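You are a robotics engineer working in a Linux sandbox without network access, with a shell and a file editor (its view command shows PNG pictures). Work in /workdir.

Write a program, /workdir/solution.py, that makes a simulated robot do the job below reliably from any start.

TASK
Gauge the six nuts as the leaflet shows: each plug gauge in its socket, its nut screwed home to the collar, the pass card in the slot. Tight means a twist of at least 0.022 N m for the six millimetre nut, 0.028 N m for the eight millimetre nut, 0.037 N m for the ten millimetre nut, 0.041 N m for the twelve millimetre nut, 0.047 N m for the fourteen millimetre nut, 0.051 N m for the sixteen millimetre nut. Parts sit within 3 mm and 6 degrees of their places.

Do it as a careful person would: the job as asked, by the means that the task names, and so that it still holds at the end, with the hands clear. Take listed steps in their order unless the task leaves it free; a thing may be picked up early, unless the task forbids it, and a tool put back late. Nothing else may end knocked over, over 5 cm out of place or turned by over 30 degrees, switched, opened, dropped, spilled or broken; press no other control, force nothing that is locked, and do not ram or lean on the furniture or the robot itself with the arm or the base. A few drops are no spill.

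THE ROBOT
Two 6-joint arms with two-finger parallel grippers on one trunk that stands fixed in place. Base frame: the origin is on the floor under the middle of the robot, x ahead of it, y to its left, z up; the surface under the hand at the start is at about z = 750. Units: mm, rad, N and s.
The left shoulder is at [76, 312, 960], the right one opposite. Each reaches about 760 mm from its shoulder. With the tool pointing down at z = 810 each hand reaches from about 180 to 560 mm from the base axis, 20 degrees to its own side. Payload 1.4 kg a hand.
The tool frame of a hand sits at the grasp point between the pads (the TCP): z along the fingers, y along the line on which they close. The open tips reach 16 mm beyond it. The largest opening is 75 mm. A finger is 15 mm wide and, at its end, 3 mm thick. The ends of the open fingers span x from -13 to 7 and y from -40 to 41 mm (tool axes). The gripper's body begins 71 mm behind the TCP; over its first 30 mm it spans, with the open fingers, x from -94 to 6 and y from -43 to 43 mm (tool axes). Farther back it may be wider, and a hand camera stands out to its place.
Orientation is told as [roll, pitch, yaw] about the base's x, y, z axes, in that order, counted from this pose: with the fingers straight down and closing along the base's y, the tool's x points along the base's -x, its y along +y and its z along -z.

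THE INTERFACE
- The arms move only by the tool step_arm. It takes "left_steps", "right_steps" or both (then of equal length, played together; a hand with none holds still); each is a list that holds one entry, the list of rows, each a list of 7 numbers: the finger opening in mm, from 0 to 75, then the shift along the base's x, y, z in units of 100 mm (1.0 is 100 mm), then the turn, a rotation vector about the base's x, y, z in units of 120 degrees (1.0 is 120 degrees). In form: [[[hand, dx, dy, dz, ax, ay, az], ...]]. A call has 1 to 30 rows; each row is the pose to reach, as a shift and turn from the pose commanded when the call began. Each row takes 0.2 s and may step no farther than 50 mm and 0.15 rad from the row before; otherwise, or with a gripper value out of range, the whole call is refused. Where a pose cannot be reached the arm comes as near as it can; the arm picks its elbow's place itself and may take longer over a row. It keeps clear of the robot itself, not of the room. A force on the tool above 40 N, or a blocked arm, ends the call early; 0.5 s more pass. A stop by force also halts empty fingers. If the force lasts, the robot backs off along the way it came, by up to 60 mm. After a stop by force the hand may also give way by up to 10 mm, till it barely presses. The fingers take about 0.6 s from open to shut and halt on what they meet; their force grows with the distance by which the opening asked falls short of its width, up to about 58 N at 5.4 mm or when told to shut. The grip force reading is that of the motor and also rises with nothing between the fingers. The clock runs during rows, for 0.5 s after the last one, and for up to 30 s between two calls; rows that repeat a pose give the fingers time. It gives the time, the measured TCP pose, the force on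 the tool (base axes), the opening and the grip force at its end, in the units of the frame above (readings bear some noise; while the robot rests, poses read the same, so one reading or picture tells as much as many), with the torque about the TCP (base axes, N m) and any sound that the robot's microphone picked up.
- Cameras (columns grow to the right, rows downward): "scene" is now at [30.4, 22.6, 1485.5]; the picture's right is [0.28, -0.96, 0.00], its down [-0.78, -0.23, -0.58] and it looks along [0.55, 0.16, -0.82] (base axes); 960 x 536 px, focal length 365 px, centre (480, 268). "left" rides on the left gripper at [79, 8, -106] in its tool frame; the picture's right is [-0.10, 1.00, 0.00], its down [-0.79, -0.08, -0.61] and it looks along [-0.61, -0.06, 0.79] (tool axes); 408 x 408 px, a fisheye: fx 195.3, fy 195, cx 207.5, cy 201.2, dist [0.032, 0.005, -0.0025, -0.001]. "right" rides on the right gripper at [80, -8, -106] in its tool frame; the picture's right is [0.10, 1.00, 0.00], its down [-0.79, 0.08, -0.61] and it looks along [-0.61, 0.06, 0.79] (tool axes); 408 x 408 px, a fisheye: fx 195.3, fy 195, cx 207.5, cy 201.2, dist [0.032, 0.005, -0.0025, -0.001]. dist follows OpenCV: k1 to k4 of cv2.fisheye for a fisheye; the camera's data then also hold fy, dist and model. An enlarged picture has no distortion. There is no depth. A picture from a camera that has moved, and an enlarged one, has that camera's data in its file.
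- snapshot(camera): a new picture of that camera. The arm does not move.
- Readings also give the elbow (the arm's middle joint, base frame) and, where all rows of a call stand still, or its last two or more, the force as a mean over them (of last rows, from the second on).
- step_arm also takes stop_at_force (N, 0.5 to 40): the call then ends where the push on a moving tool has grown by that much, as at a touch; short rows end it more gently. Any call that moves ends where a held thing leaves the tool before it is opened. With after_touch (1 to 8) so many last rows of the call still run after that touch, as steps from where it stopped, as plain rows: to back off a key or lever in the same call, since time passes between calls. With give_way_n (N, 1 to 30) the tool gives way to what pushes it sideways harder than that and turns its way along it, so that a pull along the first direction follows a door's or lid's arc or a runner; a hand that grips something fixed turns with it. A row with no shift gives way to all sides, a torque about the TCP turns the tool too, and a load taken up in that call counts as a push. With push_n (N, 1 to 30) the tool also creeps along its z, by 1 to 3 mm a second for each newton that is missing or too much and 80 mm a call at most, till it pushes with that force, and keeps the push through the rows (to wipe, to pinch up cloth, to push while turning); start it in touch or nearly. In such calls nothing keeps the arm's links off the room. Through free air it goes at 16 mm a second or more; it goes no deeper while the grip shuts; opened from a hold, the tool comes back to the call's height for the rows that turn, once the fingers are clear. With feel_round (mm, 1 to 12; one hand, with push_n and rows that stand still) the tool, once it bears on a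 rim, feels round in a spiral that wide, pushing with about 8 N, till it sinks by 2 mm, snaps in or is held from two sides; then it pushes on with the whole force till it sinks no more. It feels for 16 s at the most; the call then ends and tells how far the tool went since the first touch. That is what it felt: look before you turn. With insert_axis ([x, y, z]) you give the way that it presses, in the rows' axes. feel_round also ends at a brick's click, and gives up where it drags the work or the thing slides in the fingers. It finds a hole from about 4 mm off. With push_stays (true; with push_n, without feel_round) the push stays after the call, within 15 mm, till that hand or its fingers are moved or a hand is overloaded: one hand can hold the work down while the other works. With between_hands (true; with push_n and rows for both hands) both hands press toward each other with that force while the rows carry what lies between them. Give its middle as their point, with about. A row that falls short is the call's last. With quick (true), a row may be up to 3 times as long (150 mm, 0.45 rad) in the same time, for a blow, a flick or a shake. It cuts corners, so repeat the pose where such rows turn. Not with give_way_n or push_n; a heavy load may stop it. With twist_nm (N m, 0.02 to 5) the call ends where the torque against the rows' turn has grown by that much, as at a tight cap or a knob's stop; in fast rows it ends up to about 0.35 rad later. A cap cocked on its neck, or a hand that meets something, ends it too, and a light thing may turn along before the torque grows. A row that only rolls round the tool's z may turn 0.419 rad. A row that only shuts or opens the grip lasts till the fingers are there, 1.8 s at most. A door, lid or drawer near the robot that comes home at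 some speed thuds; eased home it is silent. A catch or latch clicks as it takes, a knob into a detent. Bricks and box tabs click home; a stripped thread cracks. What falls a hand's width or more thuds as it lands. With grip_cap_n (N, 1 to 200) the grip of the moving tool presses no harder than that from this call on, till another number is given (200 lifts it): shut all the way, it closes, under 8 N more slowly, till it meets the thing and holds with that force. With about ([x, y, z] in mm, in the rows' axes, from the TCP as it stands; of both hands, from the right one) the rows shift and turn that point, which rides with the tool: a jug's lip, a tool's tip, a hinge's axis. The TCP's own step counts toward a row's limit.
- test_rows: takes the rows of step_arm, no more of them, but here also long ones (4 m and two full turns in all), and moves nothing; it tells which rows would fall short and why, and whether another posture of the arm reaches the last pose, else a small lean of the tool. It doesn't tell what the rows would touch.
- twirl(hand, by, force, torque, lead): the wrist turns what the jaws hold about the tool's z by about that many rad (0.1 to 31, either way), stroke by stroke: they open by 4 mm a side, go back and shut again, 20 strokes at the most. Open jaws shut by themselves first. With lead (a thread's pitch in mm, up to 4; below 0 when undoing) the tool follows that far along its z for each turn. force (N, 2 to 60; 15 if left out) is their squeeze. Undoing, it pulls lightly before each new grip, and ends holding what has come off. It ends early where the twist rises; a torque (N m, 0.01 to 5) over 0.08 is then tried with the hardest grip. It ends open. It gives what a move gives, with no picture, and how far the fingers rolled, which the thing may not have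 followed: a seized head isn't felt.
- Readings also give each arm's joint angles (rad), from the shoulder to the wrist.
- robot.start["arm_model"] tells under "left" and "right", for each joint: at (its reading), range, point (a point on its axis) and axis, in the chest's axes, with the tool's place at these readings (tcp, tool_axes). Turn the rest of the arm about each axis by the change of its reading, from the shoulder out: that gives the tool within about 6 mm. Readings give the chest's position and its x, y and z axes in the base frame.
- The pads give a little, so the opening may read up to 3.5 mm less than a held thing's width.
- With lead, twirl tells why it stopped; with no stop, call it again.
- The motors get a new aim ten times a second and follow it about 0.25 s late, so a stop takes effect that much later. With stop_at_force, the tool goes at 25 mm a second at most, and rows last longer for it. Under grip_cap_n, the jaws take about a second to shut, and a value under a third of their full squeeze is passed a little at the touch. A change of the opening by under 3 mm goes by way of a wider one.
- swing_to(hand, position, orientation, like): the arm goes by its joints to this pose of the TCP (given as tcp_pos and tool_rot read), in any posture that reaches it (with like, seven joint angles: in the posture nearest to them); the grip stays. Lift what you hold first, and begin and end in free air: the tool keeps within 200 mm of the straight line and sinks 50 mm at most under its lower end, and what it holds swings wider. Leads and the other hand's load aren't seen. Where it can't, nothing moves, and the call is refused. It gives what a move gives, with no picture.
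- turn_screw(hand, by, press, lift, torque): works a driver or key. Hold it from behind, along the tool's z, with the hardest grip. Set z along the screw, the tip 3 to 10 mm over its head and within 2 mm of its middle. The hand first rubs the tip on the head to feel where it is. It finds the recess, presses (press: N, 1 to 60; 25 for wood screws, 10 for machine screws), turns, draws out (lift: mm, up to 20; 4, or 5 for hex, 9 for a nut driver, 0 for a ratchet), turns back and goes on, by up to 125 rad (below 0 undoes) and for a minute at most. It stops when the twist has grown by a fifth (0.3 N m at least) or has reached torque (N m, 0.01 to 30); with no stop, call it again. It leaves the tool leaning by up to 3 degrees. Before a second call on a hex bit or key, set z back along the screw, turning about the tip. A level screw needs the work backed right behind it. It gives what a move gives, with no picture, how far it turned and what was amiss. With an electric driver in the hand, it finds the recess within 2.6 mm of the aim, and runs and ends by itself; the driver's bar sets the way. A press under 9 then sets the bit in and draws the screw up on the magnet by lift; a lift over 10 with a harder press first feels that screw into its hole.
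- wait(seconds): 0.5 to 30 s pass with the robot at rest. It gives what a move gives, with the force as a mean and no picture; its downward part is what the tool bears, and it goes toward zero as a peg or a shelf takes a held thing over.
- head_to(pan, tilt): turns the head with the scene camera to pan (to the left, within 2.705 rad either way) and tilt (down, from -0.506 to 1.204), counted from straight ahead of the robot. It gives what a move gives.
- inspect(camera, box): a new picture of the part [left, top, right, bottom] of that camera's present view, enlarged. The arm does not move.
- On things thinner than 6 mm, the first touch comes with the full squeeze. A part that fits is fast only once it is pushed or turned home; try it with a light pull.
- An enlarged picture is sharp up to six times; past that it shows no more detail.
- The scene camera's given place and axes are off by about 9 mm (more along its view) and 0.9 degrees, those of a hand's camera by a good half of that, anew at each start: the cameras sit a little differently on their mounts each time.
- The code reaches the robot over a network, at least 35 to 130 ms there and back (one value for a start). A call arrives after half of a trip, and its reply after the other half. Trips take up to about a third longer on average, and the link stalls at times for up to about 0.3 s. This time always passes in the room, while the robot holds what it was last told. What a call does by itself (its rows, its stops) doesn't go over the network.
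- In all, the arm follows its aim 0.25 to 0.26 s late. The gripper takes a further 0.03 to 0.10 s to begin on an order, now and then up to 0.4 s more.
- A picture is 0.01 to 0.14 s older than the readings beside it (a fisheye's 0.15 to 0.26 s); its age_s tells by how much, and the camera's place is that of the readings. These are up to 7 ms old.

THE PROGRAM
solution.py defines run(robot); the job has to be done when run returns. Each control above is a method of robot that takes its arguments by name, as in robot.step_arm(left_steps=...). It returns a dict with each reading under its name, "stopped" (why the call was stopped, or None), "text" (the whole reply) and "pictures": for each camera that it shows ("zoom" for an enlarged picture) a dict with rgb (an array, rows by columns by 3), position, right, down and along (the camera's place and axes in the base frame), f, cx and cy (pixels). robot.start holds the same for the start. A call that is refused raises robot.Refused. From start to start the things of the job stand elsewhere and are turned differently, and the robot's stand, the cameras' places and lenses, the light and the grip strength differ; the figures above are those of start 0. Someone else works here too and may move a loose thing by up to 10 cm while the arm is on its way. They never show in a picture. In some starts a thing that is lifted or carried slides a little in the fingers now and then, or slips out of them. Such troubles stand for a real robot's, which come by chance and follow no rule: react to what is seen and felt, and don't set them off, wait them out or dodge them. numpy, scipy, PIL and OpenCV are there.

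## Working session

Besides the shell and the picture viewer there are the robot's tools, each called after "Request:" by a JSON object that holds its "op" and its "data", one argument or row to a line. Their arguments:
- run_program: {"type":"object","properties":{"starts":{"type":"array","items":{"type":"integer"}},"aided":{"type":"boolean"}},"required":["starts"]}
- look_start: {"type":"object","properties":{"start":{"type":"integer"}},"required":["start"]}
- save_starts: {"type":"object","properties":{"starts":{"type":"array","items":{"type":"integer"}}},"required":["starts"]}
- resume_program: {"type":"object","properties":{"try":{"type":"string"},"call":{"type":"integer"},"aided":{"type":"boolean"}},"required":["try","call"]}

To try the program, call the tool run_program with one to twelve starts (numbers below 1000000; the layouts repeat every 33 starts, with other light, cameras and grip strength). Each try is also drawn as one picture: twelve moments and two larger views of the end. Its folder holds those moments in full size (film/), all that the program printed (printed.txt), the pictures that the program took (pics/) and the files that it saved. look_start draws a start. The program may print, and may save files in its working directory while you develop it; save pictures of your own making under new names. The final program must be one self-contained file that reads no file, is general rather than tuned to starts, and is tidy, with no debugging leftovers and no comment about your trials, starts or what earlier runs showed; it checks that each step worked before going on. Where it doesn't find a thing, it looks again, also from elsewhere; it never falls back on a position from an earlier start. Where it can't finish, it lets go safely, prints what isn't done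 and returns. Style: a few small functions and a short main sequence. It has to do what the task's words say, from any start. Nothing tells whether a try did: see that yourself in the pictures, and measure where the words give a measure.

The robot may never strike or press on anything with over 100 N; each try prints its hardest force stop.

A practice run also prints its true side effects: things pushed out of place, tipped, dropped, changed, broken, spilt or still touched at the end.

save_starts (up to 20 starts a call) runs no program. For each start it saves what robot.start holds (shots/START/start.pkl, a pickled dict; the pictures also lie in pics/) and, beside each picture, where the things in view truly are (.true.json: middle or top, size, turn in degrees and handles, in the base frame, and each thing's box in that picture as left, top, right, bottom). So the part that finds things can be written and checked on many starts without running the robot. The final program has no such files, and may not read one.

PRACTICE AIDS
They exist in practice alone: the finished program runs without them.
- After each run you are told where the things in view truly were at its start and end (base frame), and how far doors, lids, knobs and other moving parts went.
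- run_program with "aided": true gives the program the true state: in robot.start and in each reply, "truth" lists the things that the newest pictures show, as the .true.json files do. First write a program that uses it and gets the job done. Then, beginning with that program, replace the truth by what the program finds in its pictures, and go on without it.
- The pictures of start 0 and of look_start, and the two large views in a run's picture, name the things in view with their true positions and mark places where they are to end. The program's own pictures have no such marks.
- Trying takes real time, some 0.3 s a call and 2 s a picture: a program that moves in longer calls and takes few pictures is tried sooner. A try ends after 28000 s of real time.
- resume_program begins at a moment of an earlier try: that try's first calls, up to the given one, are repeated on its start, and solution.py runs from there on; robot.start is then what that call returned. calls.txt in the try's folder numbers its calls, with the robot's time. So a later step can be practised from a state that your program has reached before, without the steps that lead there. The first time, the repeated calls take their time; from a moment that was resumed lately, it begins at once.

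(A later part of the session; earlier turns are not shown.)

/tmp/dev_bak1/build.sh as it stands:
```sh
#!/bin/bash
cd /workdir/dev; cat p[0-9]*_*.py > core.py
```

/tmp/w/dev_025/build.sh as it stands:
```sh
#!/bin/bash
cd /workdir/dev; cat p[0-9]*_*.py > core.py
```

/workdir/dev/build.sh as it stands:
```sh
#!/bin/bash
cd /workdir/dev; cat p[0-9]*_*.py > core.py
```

```bash
cd /workdir; cat > /tmp/w/near.py <<'E'
import sys,re,glob,numpy as np
for run in map(int,sys.argv[1:]):
  for d in sorted(glob.glob(f'/workdir/runs/{run:03d}_start*')):
    t=open(d+'/dbg.txt').read(); L=t.split('\n')
    qs=sorted((float(q),b,n) for n,b,q in re.findall(r'(\d+)   sight \w (\w+) \[.*\] q(\S+) n(?:[3-9]\d|\d\d\d)',t))[:2]
    qr=sorted((float(q),p,n) for n,p,q in re.findall(r'(\d+)     refit (\w+ \w+) q(\S+)',t))[:3]
    big=max((np.linalg.norm([float(x) for x in v.split()[:3]]).round(1),n) for n,v in re.findall(r'(\d+)   sight \w \w+ \[(.*?)\]',t)[2:])
    miss=sorted((np.linalg.norm([float(x) for x in v.split()[:3]]).round(1),n) for n,v in re.findall(r'(\d+)   settle \d+ \[(.*?)\]',t))[-2:]
    ck=[(a.split()[0],int(a.split()[1])) for a in open(d+'/ck.txt').read().split(';') if a.strip()]+[('',99999)]
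    o=[]
    for (nm,a),(_,b) in zip(ck,ck[1:]):
        S=[l for l in L if l[:1].isdigit() and a<int(l.split()[0])<=b]
        if 'nu' in nm: o.append('%s c%d t%d'%(nm[:3],sum('IS_CAUGHT' in l for l in S),sum('THREAD_LEFT' in l for l in S)))
        elif nm!='fixtu': o.append('%d'%sum(' lower ' in l for l in S))
    print(d[-7:],' '.join(o)); print('      sight',qs,'refit',qr,'jump',big,'settle',[(float(a),b) for a,b in miss])
E
python3 /tmp/w/near.py 27
```

```text
start23 1 1 1 1 1 1 M12 c1 t10 M14 c1 t8 M16 c1 t8 M6n c1 t9 M8n c1 t9 M10 c1 t9 1
      sight [(0.73, 'tray', '1376'), (0.77, 'holder', '310')] refit [(0.28, 'M8 nut', '1158'), (0.66, 'M8 gauge', '1218'), (0.67, 'M12 gauge', '139')] jump (np.float64(6.1), '88') settle [(1.8, '37'), (1.9, '141')]
start24 1 1 1 1 1 1 M12 c1 t8 M14 c1 t8 M16 c1 t8 M6n c1 t9 M8n c1 t8 M10 c1 t8 1
      sight [(0.7, 'holder', '183'), (0.79, 'fixture', '388')] refit [(0.08, 'M8 nut', '1138'), (0.49, 'M10 gauge', '1389'), (0.55, 'M6 nut', '906')] jump (np.float64(4.9), '28') settle [(1.8, '1220'), (1.9, '240')]
start25 1 1 1 1 1 1 M12 c1 t9 M14 c1 t8 M16 c1 t9 M6n c1 t10 M8n c1 t9 M10 c1 t8 1
      sight [(0.79, 'fixture', '415'), (0.79, 'holder', '1562')] refit [(0.51, 'M10 gauge', '1397'), (0.53, 'M14 gauge', '600'), (0.59, 'M8 gauge', '1203')] jump (np.float64(4.5), '28') settle [(1.8, '957'), (2.0, '1416')]
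start26 1 1 1 1 1 1 M12 c1 t10 M14 c1 t9 M16 c1 t9 M6n c1 t9 M8n c1 t10 M10 c1 t9 1
      sight [(0.75, 'holder', '142'), (0.8, 'holder', '303')] refit [(0.48, 'M12 gauge', '389'), (0.65, 'M10 gauge', '1410'), (0.65, 'M8 nut', '1159')] jump (np.float64(8.6), '30') settle [(1.8, '83'), (1.8, '975')]
start27 1 1 1 1 1 1 M12 c1 t9 M14 c1 t9 M16 c1 t8 M6n c1 t8 M8n c1 t10 M10 c1 t8 1
      sight [(0.76, 'fixture', '159'), (0.8, 'fixture', '193')] refit [(0.56, 'M10 gauge', '1383'), (0.59, 'M8 nut', '1161'), (0.65, 'M16 gauge', '801')] jump (np.float64(5.7), '34') settle [(1.9, '144'), (1.9, '624')]
start28 1 1 1 1 1 1 M12 c1 t8 M14 c1 t8 M16 c1 t8 M6n c1 t9 M8n c1 t8 M10 c1 t8 1
      sight [(0.77, 'holder', '296'), (0.79, 'holder', '139')] refit [(0.11, 'M6 nut', '926'), (0.58, 'M12 gauge', '388'), (0.59, 'M6 nut', '1005')] jump (np.float64(4.7), '359') settle [(1.9, '1173'), (2.0, '102')]
start29 1 1 1 1 1 1 M12 c1 t9 M14 c2 t8 M16 c1 t9 M6n c1 t9 M8n c1 t10 M10 c1 t8 2
      sight [(0.79, 'holder', '185'), (0.8, 'holder', '290')] refit [(0.1, 'M8 nut', '1160'), (0.51, 'M14 gauge', '588'), (0.55, 'M8 nut', '1177')] jump (np.float64(4.7), '1581') settle [(2.2, '585'), (3.0, '349')]
start30 1 1 1 1 1 1 M12 c1 t8 M14 c1 t8 M16 c1 t9 M6n c1 t9 M8n c1 t9 M10 c1 t8 1
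      sight [(0.74, 'holder', '186'), (0.79, 'holder', '138')] refit [(0.07, 'M8 nut', '1128'), (0.59, 'M6 gauge', '963'), (0.61, 'M14 gauge', '579')] jump (np.float64(4.7), '30') settle [(1.9, '1340'), (2.1, '1112')]
start31 1 1 1 1 1 1 M12 c1 t8 M14 c1 t8 M16 c1 t9 M6n c1 t9 M8n c1 t9 M10 c1 t8 1
      sight [(0.81, 'holder', '142'), (0.84, 'fixture', '426')] refit [(0.57, 'M12 gauge', '400'), (0.57, 'M6 gauge', '982'), (0.6, 'M14 gauge', '594')] jump (np.float64(5.0), '30') settle [(1.9, '242'), (3.1, '815')]
start32 1 1 1 1 1 1 M12 c1 t9 M14 c1 t9 M16 c1 t8 M6n c1 t9 M8n c1 t8 M10 c1 t9 2
      sight [(0.78, 'holder', '142'), (0.81, 'holder', '296')] refit [(0.1, 'M8 nut', '1131'), (0.61, 'M8 gauge', '1186'), (0.64, 'M6 gauge', '962')] jump (np.float64(4.6), '360') settle [(2.7, '1572'), (2.8, '1550')]
start47 1 1 1 1 1 1 M12 c1 t8 M14 c1 t9 M16 c1 t8 M6n c1 t9 M8n c1 t10 M10 c1 t8 1
      sight [(0.77, 'holder', '89'), (0.79, 'holder', '298')] refit [(0.57, 'M12 gauge', '391'), (0.59, 'M6 gauge', '981'), (0.66, 'M10 gauge', '1393')] jump (np.float64(4.4), '84') settle [(2.0, '104'), (2.2, '1174')]
start50 1 1 1 1 1 1 M12 c1 t8 M14 c1 t9 M16 c1 t8 M6n c1 t10 M8n c1 t8 M10 c1 t8 1
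      sight [(0.79, 'holder', '147'), (0.81, 'fixture', '643')] refit [(0.51, 'M14 nut', '749'), (0.53, 'M14 gauge', '625'), (0.55, 'M12 gauge', '417')] jump (np.float64(9.1), '979') settle [(2.9, '155'), (3.2, '60')]
```

```bash
cd /workdir/dev; ./build.sh; wc -l core.py; sed -n 1,360p core.py
```

```text
1372 core.py
from contextlib import suppress
from itertools import product

import cv2
import numpy as np
from numpy.linalg import inv, norm
from scipy.spatial import ConvexHull
from scipy.spatial.transform import Rotation

DEG = np.pi / 180
RANDOM = np.random.default_rng(0)


# ---------------------------------------------------------------- poses (4 x 4, mm)

def pose(shift=(0, 0, 0), turn=(0, 0, 0)):
    T = np.eye(4)
    T[:3, :3] = cv2.Rodrigues(np.array(turn, float))[0]
    T[:3, 3] = shift
    return T


def nudge(x):
    return pose(x[:3], x[3:6])


def as_vector(T):
    return np.r_[T[:3, 3], Rotation.from_matrix(T[:3, :3]).as_rotvec()]


def apart(a, b, lever=100):
    """The distance between two poses, with their turn counted at the end of a lever."""
    return norm(as_vector(inv(a) @ b) * np.repeat((1, lever), 3))


def apply(T, points):
    return np.asarray(points) @ T[:3, :3].T + T[:3, 3]


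def unit(v):
    return v / np.maximum(norm(v, axis=-1, keepdims=True), 1e-9)


def up(height):
    return pose((0, 0, height))


def spin(angle):
    return pose(turn=(0, 0, angle))


def heading_of(T):
    return np.arctan2(T[1, 0], T[0, 0])


def wrap(angle, period=2 * np.pi):
    return (angle + period / 2) % period - period / 2


def solve(misfit, start, spread, tolerance, rounds=3):
    """Robust least squares; the unknowns are expected within `spread` of zero."""
    x = np.array(start, float)
    for _ in range(rounds):
        r = misfit(x)
        J = np.stack([(misfit(x + 1e-4 * e) - r) / 1e-4 for e in np.eye(len(x))], 1)
        weighted = J.T / (1 + (r / tolerance) ** 2)
        x -= np.linalg.solve(weighted @ J + np.diag(spread ** -2.0), weighted @ r + x / spread ** 2)
    return x


# ---------------------------------------------------------------- shapes of the things

TABLE = 750.0
SIZES = (6, 8, 10, 12, 14, 16)
PITCH = dict(zip(SIZES, (1.0, 1.25, 1.5, 1.75, 2.0, 2.0)))
NUT_FLATS = dict(zip(SIZES, (10, 13, 17, 19, 22, 24)))
SOCKETS = dict(zip(SIZES, [(u, v) for v in (-22, 38) for u in (-80, -25, 30)]))
SLOT = (82.2, 8)
HOLES = dict(zip(SIZES, ((28, 80), (28, -30), (28, 25), (-28, 80), (-28, -30), (-28, 25))))
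CARD_HOLE = (0, -82)
FIXTURE_TOP, SOCKET_FLOOR, HOLDER_TOP, HOLE_FLOOR, TRAY_FLOOR = 32.0, 7.0, 26.0, 6.0, 3.0
HEX_LENGTH, COLLAR_TOP = 60.0, 68.0


class Body:
    """Edges (point, direction, radius of rounding) to look for, and convex solids that hide and block."""
    pivot = 0  # the height about which it tilts

    def __init__(self, name, edges, solids, width=0, ways=6, skin=.15, size=0):
        self.name, self.size, self.edges = name, size, np.vstack(edges)
        self.pose = self.origin = None
        self.skin = skin  # edges that lie no deeper than this in its own solids are in sight
        self.width, self.ways = width, ways  # across the faces to grip, and how many such faces there are
        self.planes = [np.unique(ConvexHull(s).equations.round(4), axis=0) for s in solids]
        self.corners = np.vstack(solids)
        self.length = self.corners[:, 2].max()

    def outline(self, eye):
        point, along, radius = self.edges[:, :3], self.edges[:, 3:6], self.edges[:, 6:]
        bulge = radius * unit(np.cross(along, apply(inv(self.pose), eye) - point))
        sharp = bulge[:, 2] > -2.5  # the underside of a rounded rim fades into its shadow
        return (point + bulge)[sharp], along[sharp]


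def ngon(radius, z, count=12, at=(0, 0)):
    angle = np.arange(count) * 2 * np.pi / count
    return np.c_[at[0] + radius * np.cos(angle), at[1] + radius * np.sin(angle), np.full(count, z)]


def hexagon(flats, z, at=(0, 0)):
    return ngon(flats / 3 ** .5, z, 6, at)


def rectangle(width, length, z, at=(0, 0)):
    return np.array([(at[0] + u * width / 2, at[1] + v * length / 2, z)
                     for u, v in ((-1, -1), (1, -1), (1, 1), (-1, 1))])


def lines(starts, ends, count, trim=.15, radius=0):
    starts, ends = np.array(starts, float), np.array(ends, float)
    share = np.linspace(trim, 1 - trim, count)[:, None, None]
    points = (starts + share * (ends - starts)).reshape(-1, 3)
    return np.c_[points, np.tile(unit(ends - starts), (count, 1)), np.full(len(points), radius)]


def loop(corners, count, trim=.15, radius=0):
    return lines(corners, np.roll(corners, -1, 0), count, trim, radius)


def circle(radius, z, count=20, at=(0, 0)):
    points = ngon(radius, z, count, at)
    return np.c_[points, unit(np.cross((0, 0, 1), points - (*at, z))), np.zeros(count)]


def barrel(radius, low, high, count):
    return np.vstack([lines([(0, 0, low)], [(0, 0, high)], count, .2, r) for r in (radius, -radius)])


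def prism(base, height):
    return np.vstack([base, base + (0, 0, height)])


def make_fixture():
    z = FIXTURE_TOP
    edges = [loop(rectangle(219.2, 129.2, z), 30, .03), loop(rectangle(38, 7.5, z, SLOT), 4, .25)]
    for size, (u, v) in SOCKETS.items():
        edges += [loop(hexagon(size + 8.45, z, (u, v)), 3, .25), loop(rectangle(30, 13, z, (u, v - 23.9)), 5)]
    return Body("fixture", edges, [prism(rectangle(220, 130, 0), z)])


def make_holder():
    z = HOLDER_TOP
    edges = [loop(rectangle(109.4, 219.4, z), 40, .03)]
    edges += [circle((size + 5) / 3 ** .5 + 1.5, z, 16, at) for size, at in HOLES.items()]
    return Body("holder", edges, [prism(rectangle(110, 220, 0), z)])


def make_tray():
    rim = 7.5
    arcs = [centre + np.roll(ngon(13, 0, 16), 8 - 4 * k, 0)[:5] for k, centre in enumerate(rectangle(106.4, 166.4, 9.6))]
    edges = [lines(arc[:-1], arc[1:], 2, .25, rim) for arc in arcs]
    edges.append(lines([arc[-1] for arc in arcs], [arc[0] for arc in arcs[1:] + arcs[:1]], 40, .02, rim))
    rings = np.array([rectangle(width, width + 60, z) for width, z in ((104, 3), (124, 16), (145, 16), (145, 3))])
    walls = [rings[:, [k - 1, k]].reshape(-1, 3) for k in range(4)]
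    return Body("tray", edges, [prism(rectangle(120, 180, 0), TRAY_FLOOR), *walls], skin=20)


def gauge_length(size):
    return COLLAR_TOP + 2 + 5 * PITCH[size]


def make_gauge(size):
    flats, top = size + 5, gauge_length(size)
    hexed, collar, wide, thread = HEX_LENGTH, COLLAR_TOP, size / 2 + 1.7, size / 2 - .23
    tip = .48 * PITCH[size]
    edges = [lines(hexagon(flats, 0), hexagon(flats, hexed), 14, .05), loop(hexagon(flats, .5), 4, .25),
             barrel(wide, hexed, collar, 5), barrel(thread, collar, top - tip, 4),
             circle(wide, hexed), circle(wide, collar), circle(thread - tip, top)]
    solids = [prism(hexagon(flats, 0), hexed), prism(ngon(wide, hexed), collar - hexed),
              np.vstack([ngon(thread, collar), ngon(thread, top - tip), ngon(thread - tip, top)])]
    return Body(f"M{size} gauge", edges, solids, flats, size=size)


def make_nut(size):
    flats, length = NUT_FLATS[size], 3 * size
    cut = .06 * flats
    face = flats / 2 - .23
    edges = [lines(hexagon(flats, cut), hexagon(flats, length - cut), 12, .08),
             circle(face, 0, 30), circle(face, length, 30), circle(size * .51, length, 24)]
    solid = np.vstack([ngon(face, 0), hexagon(flats, cut), hexagon(flats, length - cut), ngon(face, length)])
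    return Body(f"M{size} nut", edges, [solid], flats, size=size)


def make_card():
    foot, top = rectangle(34, 4, 0), rectangle(34, 4, 62)
    return Body("pass card", [lines(foot, top, 14, .05), loop(foot, 8), loop(top, 8)], [np.vstack([foot, top])], 4, 2)


def make_finger(side):
    """One finger in the tool's frame, with the hand shut."""
    flip = (1, side, 1)
    starts = np.array([(-2.8, .1, 17.6), (-17, 0, 2.8), (5.9, 3.7, 10), (6.2, 7.5, -11.9), (5, .2, 16.2)]) * flip
    ends = np.array([(-17, 0, 2.8), (-52.8, 2.4, -37.2), (6.2, 7.5, -11.9), (6.8, 25.2, -55.7), (5, 3, 17.4)]) * flip
    edges = [lines([a], [b], count, .1) for a, b, count in zip(starts, ends, (5, 14, 10, 12, 4))]
    tip, waist, root = (np.array([(x, y, z) for x in (back, 6.5) for y in (0, thick)]) * flip
                        for back, thick, z in ((-1, 3, 16), (-29, 7.5, -12), (-83, 31, -71)))
    return Body("finger", edges, [np.vstack([tip, waist]), np.vstack([waist, root])], skin=20)


# ---------------------------------------------------------------- fitting shapes to pictures

class View:
    """One undistorted picture. Its `pose` is where the camera is believed to be."""

    def __init__(self, picture):
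        self.pose = pose(picture["position"])
        axes = np.array([picture["right"], picture["down"], picture["along"]]).T
        self.pose[:3, :3] = Rotation.from_matrix(axes).as_matrix()
        self.focal, self.centre = picture["f"], np.array([picture["cx"], picture["cy"]]) - .5
        self.image = cv2.GaussianBlur(np.float32(picture["rgb"]), (0, 0), .7)
        self.size = np.array(self.image.shape[1::-1])

    def project(self, points):
        return points[..., :2] / np.maximum(points[..., 2:], 1) * self.focal + self.centre

    def pixels(self, points):
        return self.project(apply(inv(self.pose), points))

    def colours(self, pixels):
        pixels = np.float32(pixels)
        return cv2.remap(self.image, pixels[..., 0], pixels[..., 1], cv2.INTER_LINEAR, borderMode=cv2.BORDER_REPLICATE)

    def inside(self, pixels, margin=3):
        return ((pixels > margin) & (pixels < self.size - 1 - margin)).all(-1)

    def nearest_edges(self, pixels, normals, reach):
        """How far along each normal the likeliest edge lies, and its contrast."""
        steps = np.arange(-reach - 2, reach + 2.1, .5)
        rays = pixels[:, None] + steps[:, None] * normals[:, None]
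        profile = sum(self.colours(rays + k * normals[:, None, ::-1] * (-1, 1)) for k in (-1.2, 0, 1.2)) / 3
        slope, steps = norm(profile[:, 4:] - profile[:, :-4], axis=2) / 2, steps[3:-3]
        before, here, after = slope[:, :-2], slope[:, 1:-1], slope[:, 2:]
        merit = (here >= before) * (here > after) * here / (here + 15) * np.exp(-.85 * (steps / reach) ** 2)
        best = np.arange(len(pixels)), merit.argmax(1)
        between = .25 * (before - after)[best] / np.minimum((before + after - 2 * here)[best], -1e-6)
        found = merit[best] > 0
        return np.where(found, steps[best[1]] + between, 0), found * here[best]

    def edge_maps(self, blur):
        """For eight directions, how near each pixel is to an edge that faces that way."""
        gx, gy = (cv2.Sobel(self.image, cv2.CV_32F, *order) / 8 for order in ((1, 0), (0, 1)))
        xx, xy, yy = (gx * gx).sum(2), (gx * gy).sum(2), (gy * gy).sum(2)
        disc = cv2.getStructuringElement(cv2.MORPH_ELLIPSE, (2 * int(blur) + 1,) * 2)
        maps = []
        for c, s in np.float32([(np.cos(a), np.sin(a)) for a in np.arange(8) * np.pi / 8]):
            power = xx * c * c + 2 * xy * c * s + yy * s * s
            strength = (power / (xx + yy + 1e-3)) ** 4 * power / (power + 25)
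            maps.append(cv2.GaussianBlur(cv2.dilate(strength, disc), (0, 0), blur))
        return np.array(maps) - np.mean(maps, 0)


def hidden(points, eye, body, margin):
    """Which sight lines pass through the body, grown by the margin."""
    to_body = inv(body.pose)
    points, eye = apply(to_body, points), apply(to_body, eye)
    blocked = np.zeros(len(points), bool)
    for planes in body.planes:
        start = points @ planes[:, :3].T + planes[:, 3] - margin
        rate = (eye - points) @ planes[:, :3].T + 1e-9
        enter = np.where(rate < 0, -start / rate, 0).max(1).clip(0)
        blocked |= enter < np.where(rate > 0, -start / rate, 1).min(1).clip(None, 1)
    return blocked


def visible_edges(view, body, others, margin=0):
    """Pairs of neighbouring points on the body's edges in sight, in the body's frame."""
    eye = view.pose[:3, 3]
    local, along = body.outline(eye)
    points = apply(body.pose, local)
    keep = view.inside(view.pixels(points), 3 - margin) & (apply(inv(view.pose), points)[:, 2] > 30)
    keep[keep] = ~hidden(points[keep], eye, body, -body.skin)
    for other in others:
        if other is not body and other.pose is not None:
            keep[keep] = ~hidden(points[keep], eye, other, -.3 if other.name in ("holder", "tray", "fixture") else 1)
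    return local[keep], local[keep] + .1 * along[keep]


def match_edges(view, body, others, reach):
    """The body's edge points in sight, with the pixel, normal and weight of the edge found for each."""
    local, ahead = visible_edges(view, body, others)
    if not len(local):
        return local, np.zeros((0, 2)), np.zeros((0, 2)), np.zeros(0)
    pixels = view.pixels(apply(body.pose, local))
    normals = unit(view.pixels(apply(body.pose, ahead)) - pixels)[:, ::-1] * (1, -1)
    offset, contrast = view.nearest_edges(pixels, normals, reach)
    return local, pixels + offset[:, None] * normals, normals, (contrast > 2) * contrast / (contrast + 8)


def align(views, loose, others, camera=None, reaches=(10, 6, 4, 2.5, 2)):
    """Move the camera (within the spread `camera`) and the bodies in `loose` ({body: spread, or None
    to hold it}) till their edges lie on those in the views, which were all taken from one place."""
    spreads = {key: np.array(s, float) for key, s in [("camera", camera), *loose.items()] if s is not None}
    free = {key: np.flatnonzero(s) for key, s in spreads.items()}
    origin = {"camera": views[0].pose, **{body: body.pose for body in loose}}
    spread = np.concatenate([spreads[key][free[key]] for key in free])
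    turned = {view: inv(view.pose) @ views[0].pose for view in views}

    def poses(x):
        moved, used = dict(origin), 0
        for key, index in free.items():
            step = np.zeros(6)
            step[index], used = x[used:used + len(index)], used + len(index)
            pivot = getattr(key, "pivot", 0)
            moved[key] = origin[key] @ up(pivot) @ nudge(step) @ up(-pivot)
        return moved

    def misfit(x):
        moved = poses(x)
        to_camera = inv(moved["camera"])
        return np.concatenate([weight * ((view.project(apply(turned[view] @ to_camera @ moved[body], local)) - found)
                                         * normals).sum(1) for view, body, (local, found, normals, weight) in matches])

    x = np.zeros(len(spread))
    for reach in reaches:
        matches = [(view, body, match_edges(view, body, others, reach)) for view in views for body in loose]
        x = solve(misfit, x, spread, reach / 4)
        moved = poses(x)
        for view in views:
            view.pose = moved["camera"] @ inv(turned[view])
        for body in loose:
            body.pose = moved[body]


def agreement(views, body, others):
    """The share of the body's edge points in sight that lie on an edge, and their number."""
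    hits = []
    for view in views:
        local, found, _, weight = match_edges(view, body, others, 3)
        hits += list((norm(view.pixels(apply(body.pose, local)) - found, axis=1) < 1.2) & (weight > 0))
    return sum(hits) / max(len(hits), 1), len(hits)


def search(view, bodies, others, centre, spread, blurs=(8, 5, 3, 2)):
    """The rigid move of the bodies, about the frame `centre`, that lays most of their edges on the view's."""
    pairs = [[apply(inv(centre) @ body.pose, p) for p in visible_edges(view, body, others, 40)] for body in bodies]
    points, ahead = (np.vstack(p) for p in zip(*pairs))
    chosen = RANDOM.permutation(len(points))[:200]
    to_camera, moves = inv(view.pose) @ centre, np.zeros((1, 6))
    for blur, scale, count in zip(blurs, (1, .3, .12, .05), (4000, 2000, 1500, 1000)):
        moves = moves[RANDOM.integers(len(moves), size=count)] + RANDOM.normal(size=(count, 6)) * spread * scale
        turns = (to_camera[:3, :3] @ Rotation.from_rotvec(moves[:, 3:]).as_matrix()).transpose(0, 2, 1)
        a, b = (view.project(p[chosen] @ turns + apply(to_camera, moves[:, None, :3])) for p in (points, ahead))
        facing = np.round(np.arctan2(a[..., 0] - b[..., 0], b[..., 1] - a[..., 1]) * 8 / np.pi).astype(int) % 8
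        column, row = np.clip(np.round(a), 0, view.size - 1).astype(int).transpose(2, 0, 1)
        score = (view.edge_maps(blur)[facing, row, column] * view.inside(a, 0)).sum(1)
        moves = moves[np.argsort(-score)[:30]]
    return centre @ nudge(moves[0]) @ inv(centre)


# ---------------------------------------------------------------- finding the things from the head
```

```bash
cd /workdir/dev; sed -n 360,720p core.py
```

```text
# ---------------------------------------------------------------- finding the things from the head

class Trouble(Exception):
    """A step did not work."""


ON_TABLE = (5, 5, 0, 0, 0, .05)
IN_HOLE = (.7, .7, 0, .012, .012, .05)
ON_STUD = (.15, .15, 1, 0, 0, .1)
BENCH_GREEN, BENCH_EDGE = (35, 110, 90), 220
HEAD_POSES = ((-.12, 1.0), (-.3, .92), (.05, 1.08))
LOOKS = {"fixture": ((220, 130), (140, 140, 140), FIXTURE_TOP),
         "holder": ((110, 220), (215, 160, 100), HOLDER_TOP),
         "tray": ((146, 206), (235, 230, 220), 12)}


def top_view(view, height, step):
    """The bench as seen from straight above, with the x and y of each pixel."""
    grid = np.stack(np.meshgrid(np.arange(130., 830, step), np.arange(-750., 550, step), indexing="ij"), -1)
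    points = np.dstack([grid, np.full(grid.shape[:2], TABLE + height)])
    pixels = view.pixels(points)
    return np.where(view.inside(pixels)[..., None], view.colours(pixels), np.float32(BENCH_GREEN)), grid


def likeness(image, colour):
    """How much each pixel looks like that colour, and unlike the bench."""
    green = image[..., 1] - np.maximum(image[..., 0], image[..., 2] * .9)
    bench = cv2.GaussianBlur(np.float32(green > .08 * image[..., 1]), (0, 0), 1)
    tint = unit(image + 1) - unit(np.float32(colour))
    return np.exp(-(tint ** 2).sum(2) / .03) * np.minimum(image.mean(2) / np.mean(colour) * 1.6, 1) * (1 - bench)


def mean_over(values, mask):
    return cv2.filter2D(np.float32(values), -1, np.float32(mask / mask.sum()))


def likely_places(view, name, step=4):
    """Poses at which a slab of the thing's size and colour stands out with a sharp outline, best first."""
    (width, length), colour, height = LOOKS[name]
    image, grid = top_view(view, height, step)
    alike, slopes = likeness(image, colour), np.stack(np.gradient(image, axis=(0, 1)), -1)
    offsets = np.stack(np.meshgrid(*[np.arange(-36., 37) * step] * 2, indexing="ij"), -1)
    scores = []
    for angle in np.arange(0, 180, 5) * DEG:
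        axes = spin(angle)[:2, :2]
        beyond = np.abs(offsets @ axes) - (width / 2, length / 2)
        across = ((slopes @ np.float32(axes)) ** 2).sum(2)
        sharp = cv2.dilate(across / (across.sum(2, keepdims=True) + 144), np.ones((3, 3)))
        outline = sum(mean_over(sharp[..., k], (np.abs(beyond[..., k]) < 2.1) & (beyond[..., 1 - k] < 0)) for k in (0, 1))
        outside = beyond.max(2)
        scores.append(outline + mean_over(alike, outside < 0) - .7 * mean_over(alike, (outside > 0) & (outside < 20)))
    score, angles, places = np.max(scores, 0) * (grid[..., 0] > BENCH_EDGE), np.argmax(scores, 0) * 5 * DEG, []
    for _ in range(8):
        best = np.unravel_index(score.argmax(), score.shape)
        places.append(pose((*grid[best], TABLE), (0, 0, angles[best])))
        score[norm(grid - grid[best], axis=2) < 60] = 0
    return places


class Bench:
    """What stands where. The head camera's view of the bench sets the frame for everything."""

    def __init__(self, robot):
        self.robot, self.correction = robot, np.eye(4)
        self.fixture, self.holder, self.tray, self.card = make_fixture(), make_holder(), make_tray(), make_card()
        self.gauges = {size: make_gauge(size) for size in SIZES}
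        self.nuts = {size: make_nut(size) for size in SIZES}
        self.holes = {self.card: CARD_HOLE, **{self.gauges[size]: HOLES[size] for size in SIZES}}
        self.sockets = {self.card: SLOT, **{self.gauges[size]: SOCKETS[size] for size in SIZES}}
        self.in_holder, self.on_tray = list(self.holes), list(self.nuts.values())
        self.things = [self.fixture, self.holder, self.tray, self.card, *self.gauges.values(), *self.on_tray]
        self.fitted, self.wide = [], None

    def group(self, base):
        """The base and the parts that stand still on it."""
        return [base, *{self.holder: self.in_holder, self.tray: self.on_tray}.get(base, ())]

    def base_of(self, part):
        return self.holder if part in self.in_holder else self.tray if part in self.on_tray else self.fixture

    def play(self, part):
        return IN_HOLE if part in self.in_holder else ON_STUD if part in self.fitted else ON_TABLE

    def take(self, part):
        (self.in_holder if part in self.holes else self.on_tray).remove(part)

    def hole(self, part):
        return self.holder.pose @ pose((*self.holes[part], HOLE_FLOOR))

    def socket(self, part):
        return self.fixture.pose @ pose((*self.sockets[part], SOCKET_FLOOR))

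    def view(self, reply, name):
        view = View(reply["pictures"][name])
        view.pose = view.pose @ self.correction
        return view

    def look(self, pan, tilt):
        self.robot.head_to(pan=pan, tilt=tilt)
        self.wide = self.view(self.robot.snapshot(camera="scene"), "scene")

    def close_up(self, points):
        pixels = self.wide.pixels(points)
        low, high = (np.clip(p, 0, self.wide.size) for p in (pixels.min(0) - 6, pixels.max(0) + 6))
        if (high - low).min() < 5:
            raise Trouble("a thing lies outside the head camera's view")
        return self.view(self.robot.inspect(camera="scene", box=[*map(float, low), *map(float, high)]), "zoom")

    def put(self, base, place):
        base.pose = place
        if base is self.holder:
            for part in self.in_holder:
                part.pose = None if place is None else self.hole(part)

    def find(self, base):
        """Find the fixture, the holder or the tray. Returns a close view of it."""
        (width, length), before = LOOKS[base.name][0], base.pose
        for place in likely_places(self.wide, base.name):
            view = self.close_up(apply(place, prism(rectangle(width, length, 0), 70)))
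            trials = []
            for way_round in (place, place @ spin(np.pi)):
                self.put(base, way_round)
                group = [base, *self.in_holder] if base is self.holder else [base]
                self.put(base, search(view, group, self.things, base.pose, (5, 5, 5, 0, 0, .05), (6, 4, 3, 2)) @ base.pose)
                align([view], {base: (3, 3, 10, .02, .02, .03)}, self.things)
                self.put(base, base.pose)
                trials.append((np.mean([agreement([view], body, self.things)[0] for body in group[:1] + group]), base.pose))
            quality, found = max(trials, key=lambda trial: trial[0])
            if quality > .5:
                eye, top = view.pose[:3, 3], found[:3, 3]
                on_table = eye + (top - eye) * (TABLE - eye[2]) / (top[2] - eye[2])
                self.put(base, pose(on_table, (0, 0, heading_of(found))))
                return view
        self.put(base, before)
        raise Trouble(f"the {base.name} was not found")

    def survey(self):
        """Find everything, and level the head camera by the things that stand on the bench."""
        bases = (self.fixture, self.holder, self.tray)
        views = [self.find(base) for base in bases]
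        before = views[0].pose
        align(views, dict.fromkeys(bases, (20, 20, 0, 0, 0, .03)), self.things, (9, 9, 9, .015, .015, .015), (12, 8, 5, 3, 2))
        self.correction = self.correction @ inv(before) @ views[0].pose
        self.find_parts(*views[1:])

    def review(self):
        """Find the loose things again, and any part that has dropped."""
        views = [self.find(base) for base in (self.holder, self.tray)]
        align(views, dict.fromkeys((self.holder, self.tray), ON_TABLE), self.things)
        for part in self.holes:
            if part.pose is None and not self.stands_at(part, self.socket(part), self.fitted):
                self.stands_at(part, self.hole(part), self.in_holder)
        for size, nut in self.nuts.items():
            if nut.pose is None and nut not in self.on_tray:
                gauge = self.gauges[size]
                if not self.stands_at(nut, gauge.pose @ up(gauge.length - PITCH[size]), self.fitted):
                    self.on_tray.append(nut)
        self.find_parts(*views)

    def stands_at(self, part, place, group):
        """If the part is seen there, at whatever angle, it joins the group."""
        view, trials = self.close_up(apply(place, prism(rectangle(90, 90, 0), 90))), []
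        for angle in np.arange(4 if part.ways == 6 else 1) * 15 * DEG:
            part.pose = place @ spin(angle)
            align([view], {part: (1, 1, .5, .03, .03, .15)}, self.things, reaches=(5, 3, 2))
            trials.append((agreement([view], part, self.things)[0], part.pose))
        quality, found = max(trials, key=lambda trial: trial[0])
        part.pose = found if quality > .6 else None
        group += [part] * int(quality > .6)
        return quality > .6

    def find_parts(self, holder_view, tray_view):
        self.put(self.holder, self.holder.pose)
        if self.in_holder:
            align([holder_view], dict.fromkeys(self.in_holder, IN_HOLE), self.things, reaches=(4, 2.5, 2))
        trials = self.standing_nuts(tray_view)
        if not self.sort_nuts(trials):
            for corner in rectangle(170, 210, 0):
                trials += self.standing_nuts(self.close_up(apply(self.tray.pose, corner + prism(rectangle(190, 230, 0), 50))))
            self.sort_nuts(trials)

    def standing_nuts(self, view):
        """Fit each loose nut to each dark bore over the tray or the bench."""
        eye, grey, trials = view.pose[:3, 3], view.image.mean(2), []
        dark = np.uint8(grey < .42 * cv2.dilate(grey, np.ones((25, 25))))
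        _, _, boxes, centres = cv2.connectedComponentsWithStats(cv2.morphologyEx(dark, cv2.MORPH_OPEN, np.ones((3, 3))))
        others = [thing for thing in self.things if thing not in self.on_tray]
        for (_, _, width, _, _), centre in zip(boxes[1:], centres[1:]):
            ray = view.pose[:3, :3] @ (*((centre - view.centre) / view.focal), 1)
            for nut, floor in product(self.on_tray, (TRAY_FLOOR, 0)):
                depth = (TABLE + floor + nut.length - eye[2]) / ray[2]
                foot = eye + ray * depth - (0, 0, nut.length)
                on_tray = (np.abs(apply(inv(self.tray.pose), foot)[:2]) < (70, 100)).all()
                if .6 < width * depth / view.focal / nut.size < 1.5 and on_tray == (floor > 0):
                    for angle in np.arange(4) * 15 * DEG:
                        nut.pose = pose(foot, (0, 0, angle))
                        align([view], {nut: (1.5, 1.5, 0, 0, 0, .2)}, others, reaches=(4, 2.5, 2))
                        quality, count = agreement([view], nut, others)
                        trials.append((quality * min(count / 60, 1), nut, nut.pose, view))
        return trials

    def sort_nuts(self, trials):
        """Give each loose nut the place that it fits best. Returns whether all have one."""
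        found = {}
        for quality, nut, place, view in sorted(trials, key=lambda trial: -trial[0]):
            top = self.wide.pixels(apply(place, (0, 0, nut.length)))
            if quality > .45 and nut not in found and all(norm(top - other[1]) > 2.5 for other in found.values()):
                found[nut] = place, top, view
        for nut in self.on_tray:
            nut.pose = found[nut][0] if nut in found else None
        for nut, (_, _, view) in found.items():
            align([view], {nut: (1, 1, 0, 0, 0, .1)}, self.things, reaches=(3, 2, 2))
        return len(found) == len(self.on_tray)

    def obstacles(self, *apart_from):
        """The things in the way, with a wall to the right of the tray, where boxes stand."""
        wall = Body("wall", [np.zeros((0, 7))], [prism(rectangle(600, 200, 0), 240)])
        wall.pose = pose((600, apply(self.tray.pose, self.tray.corners)[:, 1].min() - 140, TABLE))
        return [thing for thing in self.things if thing not in apart_from] + [wall]


# ---------------------------------------------------------------- the arms

DOWN = np.diag([-1., 1, -1, 1])
LOWEST = np.array([-2.5, -1.536, .55, -1.536, -1.536, -2.059])
HIGHEST = np.array([2.5, 2.059, 3.054, 1.536, 1.536, 2.059])
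USUAL = np.array([0, .5, 1.6, .4, 0, 0])
WRIST = np.array([-44, 0, -166.3])
BENCH_CENTRE = pose((450, 0, 820))
BASE_PLAY = .12 * DEG
GRIP = np.array([1., 0, 7])


def hand_pose(point, heading, lean):
    """The fingers point down, and lean out towards the heading."""
    return pose(point, (0, 0, heading)) @ pose(turn=(0, -lean, 0)) @ DOWN


def tool_of(side, joints):
    yaw, shoulder, elbow, pitch, sway, roll = joints
    return (pose((60, 300 * side, 960), (0, 0, yaw)) @ pose((20, 0, 0), (0, shoulder, 0))
            @ pose((0, 0, 264), (0, elbow - np.pi / 2, 0)) @ pose((245, 0, 60), (0, pitch - np.pi / 2, 0))
            @ pose((0, 0, -74), (sway, 0, 0)) @ spin(roll) @ DOWN @ pose(-WRIST))


def joints_of(side, tool):
    x, y, z = apply(tool, WRIST) - (60, 300 * side, 960)
    yaw = np.arctan2(y, x)
    R = spin(-yaw) @ tool @ DOWN
    pitch, sway, roll = np.arctan2(R[0, 2], R[2, 2]), -np.arcsin(R[1, 2]), np.arctan2(R[1, 0], R[1, 1])
    out, rise = np.hypot(x, y) - 20 + 74 * np.sin(pitch), z + 74 * np.cos(pitch)
    span, upper, fore = np.hypot(out, rise), 264, 252.24
    shoulder = np.arctan2(out, rise) - np.arccos(np.clip((upper ** 2 + span ** 2 - fore ** 2) / (2 * upper * span), -1, 1))
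    elbow = np.pi + np.arctan2(60, 245) - np.arccos(np.clip((upper ** 2 + fore ** 2 - span ** 2) / (2 * upper * fore), -1, 1))
    return np.array([yaw, shoulder, elbow, pitch + np.pi - shoulder - elbow, sway, roll])


def between(start, end):
    """Poses after the start, up to the end, that gather speed and lose it gently."""
    shift, swing = end[:3, 3] - start[:3, 3], as_vector(end @ inv(start))[3:]
    size = max(norm(shift) / 22, norm(swing) / .085)
    count = int(size + min(size, 1.5)) + 1
    return [pose(start[:3, 3] + shift * share, swing * share) @ pose(-start[:3, 3]) @ start
            for share in .5 - .5 * np.cos(np.pi * np.arange(1, count + 1) / count)]


class Arm:
    """An arm that learns from its camera how far the hand truly is from where the motors read it."""

    def __init__(self, robot, name):
        self.robot, self.name, self.side = robot, name, 1 if name == "left" else -1
        self.fingers = [make_finger(1), make_finger(-1)]
        self.mount, self.opening, self.held, self.in_hand = np.eye(4), 75, None, None
        self.errors = np.zeros(21)  # joint zeros, joint gains, the base's pose, the tool's shift
        self.doubt = np.diag(np.r_[.012, .012, .02, [.04] * 3, [.01] * 6, [9] * 3, .004, .004, .01, [2] * 3] ** 2)
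        self.play, self.travel, self.joints, self.parked = 0, 0, None, True
        self.take(robot.start)
        self.aim, self.goal, self.trim = self.read, self.tool, np.zeros(6)
        self.lens = View(robot.start["pictures"][name])
        self.camera = inv(self.read) @ self.lens.pose

    def take(self, reply):
        self.reply, self.gap = reply, reply[f"{self.name}_finger_gap"]
        self.force = np.array(reply[f"{self.name}_wrist_force"])
        turn = Rotation.from_euler("xyz", reply[f"{self.name}_tool_rot"]).as_rotvec()
        self.read = pose(reply[f"{self.name}_tcp_pos"], turn) @ DOWN
        self.pass_through(joints_of(self.side, self.read))
        self.update()

    def pass_through(self, joints):
        if self.joints is not None:
            self.play = np.clip(self.play - (joints - self.joints)[0], -BASE_PLAY, BASE_PLAY)
            self.travel += norm((joints - self.joints) * (500, 500, 400, 250, 200, 100))
        self.joints = joints

    def update(self):
        self.tool = self.true_tool(self.errors)
        for finger, side in zip(self.fingers, (1, -1)):
            finger.pose = self.tool @ pose((0, side * self.gap / 2, 0))
        if self.held:
            self.held.pose = self.tool @ self.in_hand

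    def true_tool(self, errors):
        joints = self.joints + errors[:6] + errors[6:12] * (self.joints - USUAL) + np.eye(6)[0] * self.play
        return BENCH_CENTRE @ nudge(errors[12:18]) @ inv(BENCH_CENTRE) @ tool_of(self.side, joints) @ pose(errors[18:])

    def joints_for(self, tool):
        """The readings at which the tool will truly be there."""
        errors = self.errors
        tool = BENCH_CENTRE @ inv(BENCH_CENTRE @ nudge(errors[12:18])) @ tool @ pose(-errors[18:])
        return USUAL + (joints_of(self.side, tool) - errors[:6] - USUAL) / (1 + errors[6:12])

    def learn(self, seen, limit):
        """Kalman update of the errors by a seen pose of the tool, unless it is too unlikely."""
        self.doubt[12:18, 12:18] += np.diag([.06] * 3 + [1.2e-4] * 3) ** 2 * (self.travel + 10)
        noise, prior, self.travel = np.diag([.2] * 3 + [.002] * 3) ** 2, self.errors, 0
        for _ in range(3):
            misfit = [as_vector(inv(seen) @ self.true_tool(self.errors + step)) for step in np.eye(22, 21) * 1e-4]
            J = (np.array(misfit[:-1]) - misfit[-1]).T / 1e-4
            expected = J @ self.doubt @ J.T + noise
            if misfit[-1] @ inv(expected + 30 * noise) @ misfit[-1] > limit ** 2:
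                return False
            gain = self.doubt @ J.T @ inv(expected)
            self.errors = prior - gain @ (misfit[-1] + J @ (prior - self.errors))
        self.doubt -= gain @ J @ self.doubt
        self.update()
        return True

    def rest(self):
        """Wait till the arm has stopped swaying."""
        for _ in range(8):
            before = self.read
            self.take(self.robot.wait(seconds=.5))
            if apart(before, self.read, 130) < .5:
                break

    def view(self, point, half):
        """An enlarged picture from the hand's camera, of so many pixels each side of the point."""
        ray = apply(inv(self.tool @ self.mount @ self.camera), point)
        angle = np.arctan2(norm(ray[:2]), ray[2])
        middle = unit(ray[:2]) * angle * (1 + .032 * angle ** 2) * self.lens.focal + self.lens.centre
        middle = np.clip(middle, half, self.lens.size - half)
        reply = self.robot.inspect(camera=self.name, box=[*map(float, middle - half), *map(float, middle + half)])
        view = View(reply["pictures"]["zoom"])
        view.on_hand = self.mount @ inv(self.read) @ view.pose
        view.pose = self.tool @ view.on_hand
        return view

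    def calibrate(self):
        """Find how the camera sits on the hand from the half open fingers."""
        for opening, turn in ((50, 0), (58, .4), (44, -.4)):
            self.go(self.tool @ spin(turn), opening=opening)
            self.rest()
            view = self.view(apply(self.tool, (-10, 0, -15)), 70)
            view.image = 255 * (view.image / 255) ** .6
            move = search(view, self.fingers, [], view.pose, (3, 3, 8, .005, .005, .005), (12, 6, 3, 2))
            view.pose = inv(move) @ view.pose
            align([view], dict.fromkeys(self.fingers), [], (3, 3, 7, .004, .004, .004))
            if min(agreement([view], finger, [])[0] for finger in self.fingers) > .7:
                self.mount = inv(self.tool) @ view.pose @ inv(view.on_hand) @ self.mount
                return
```

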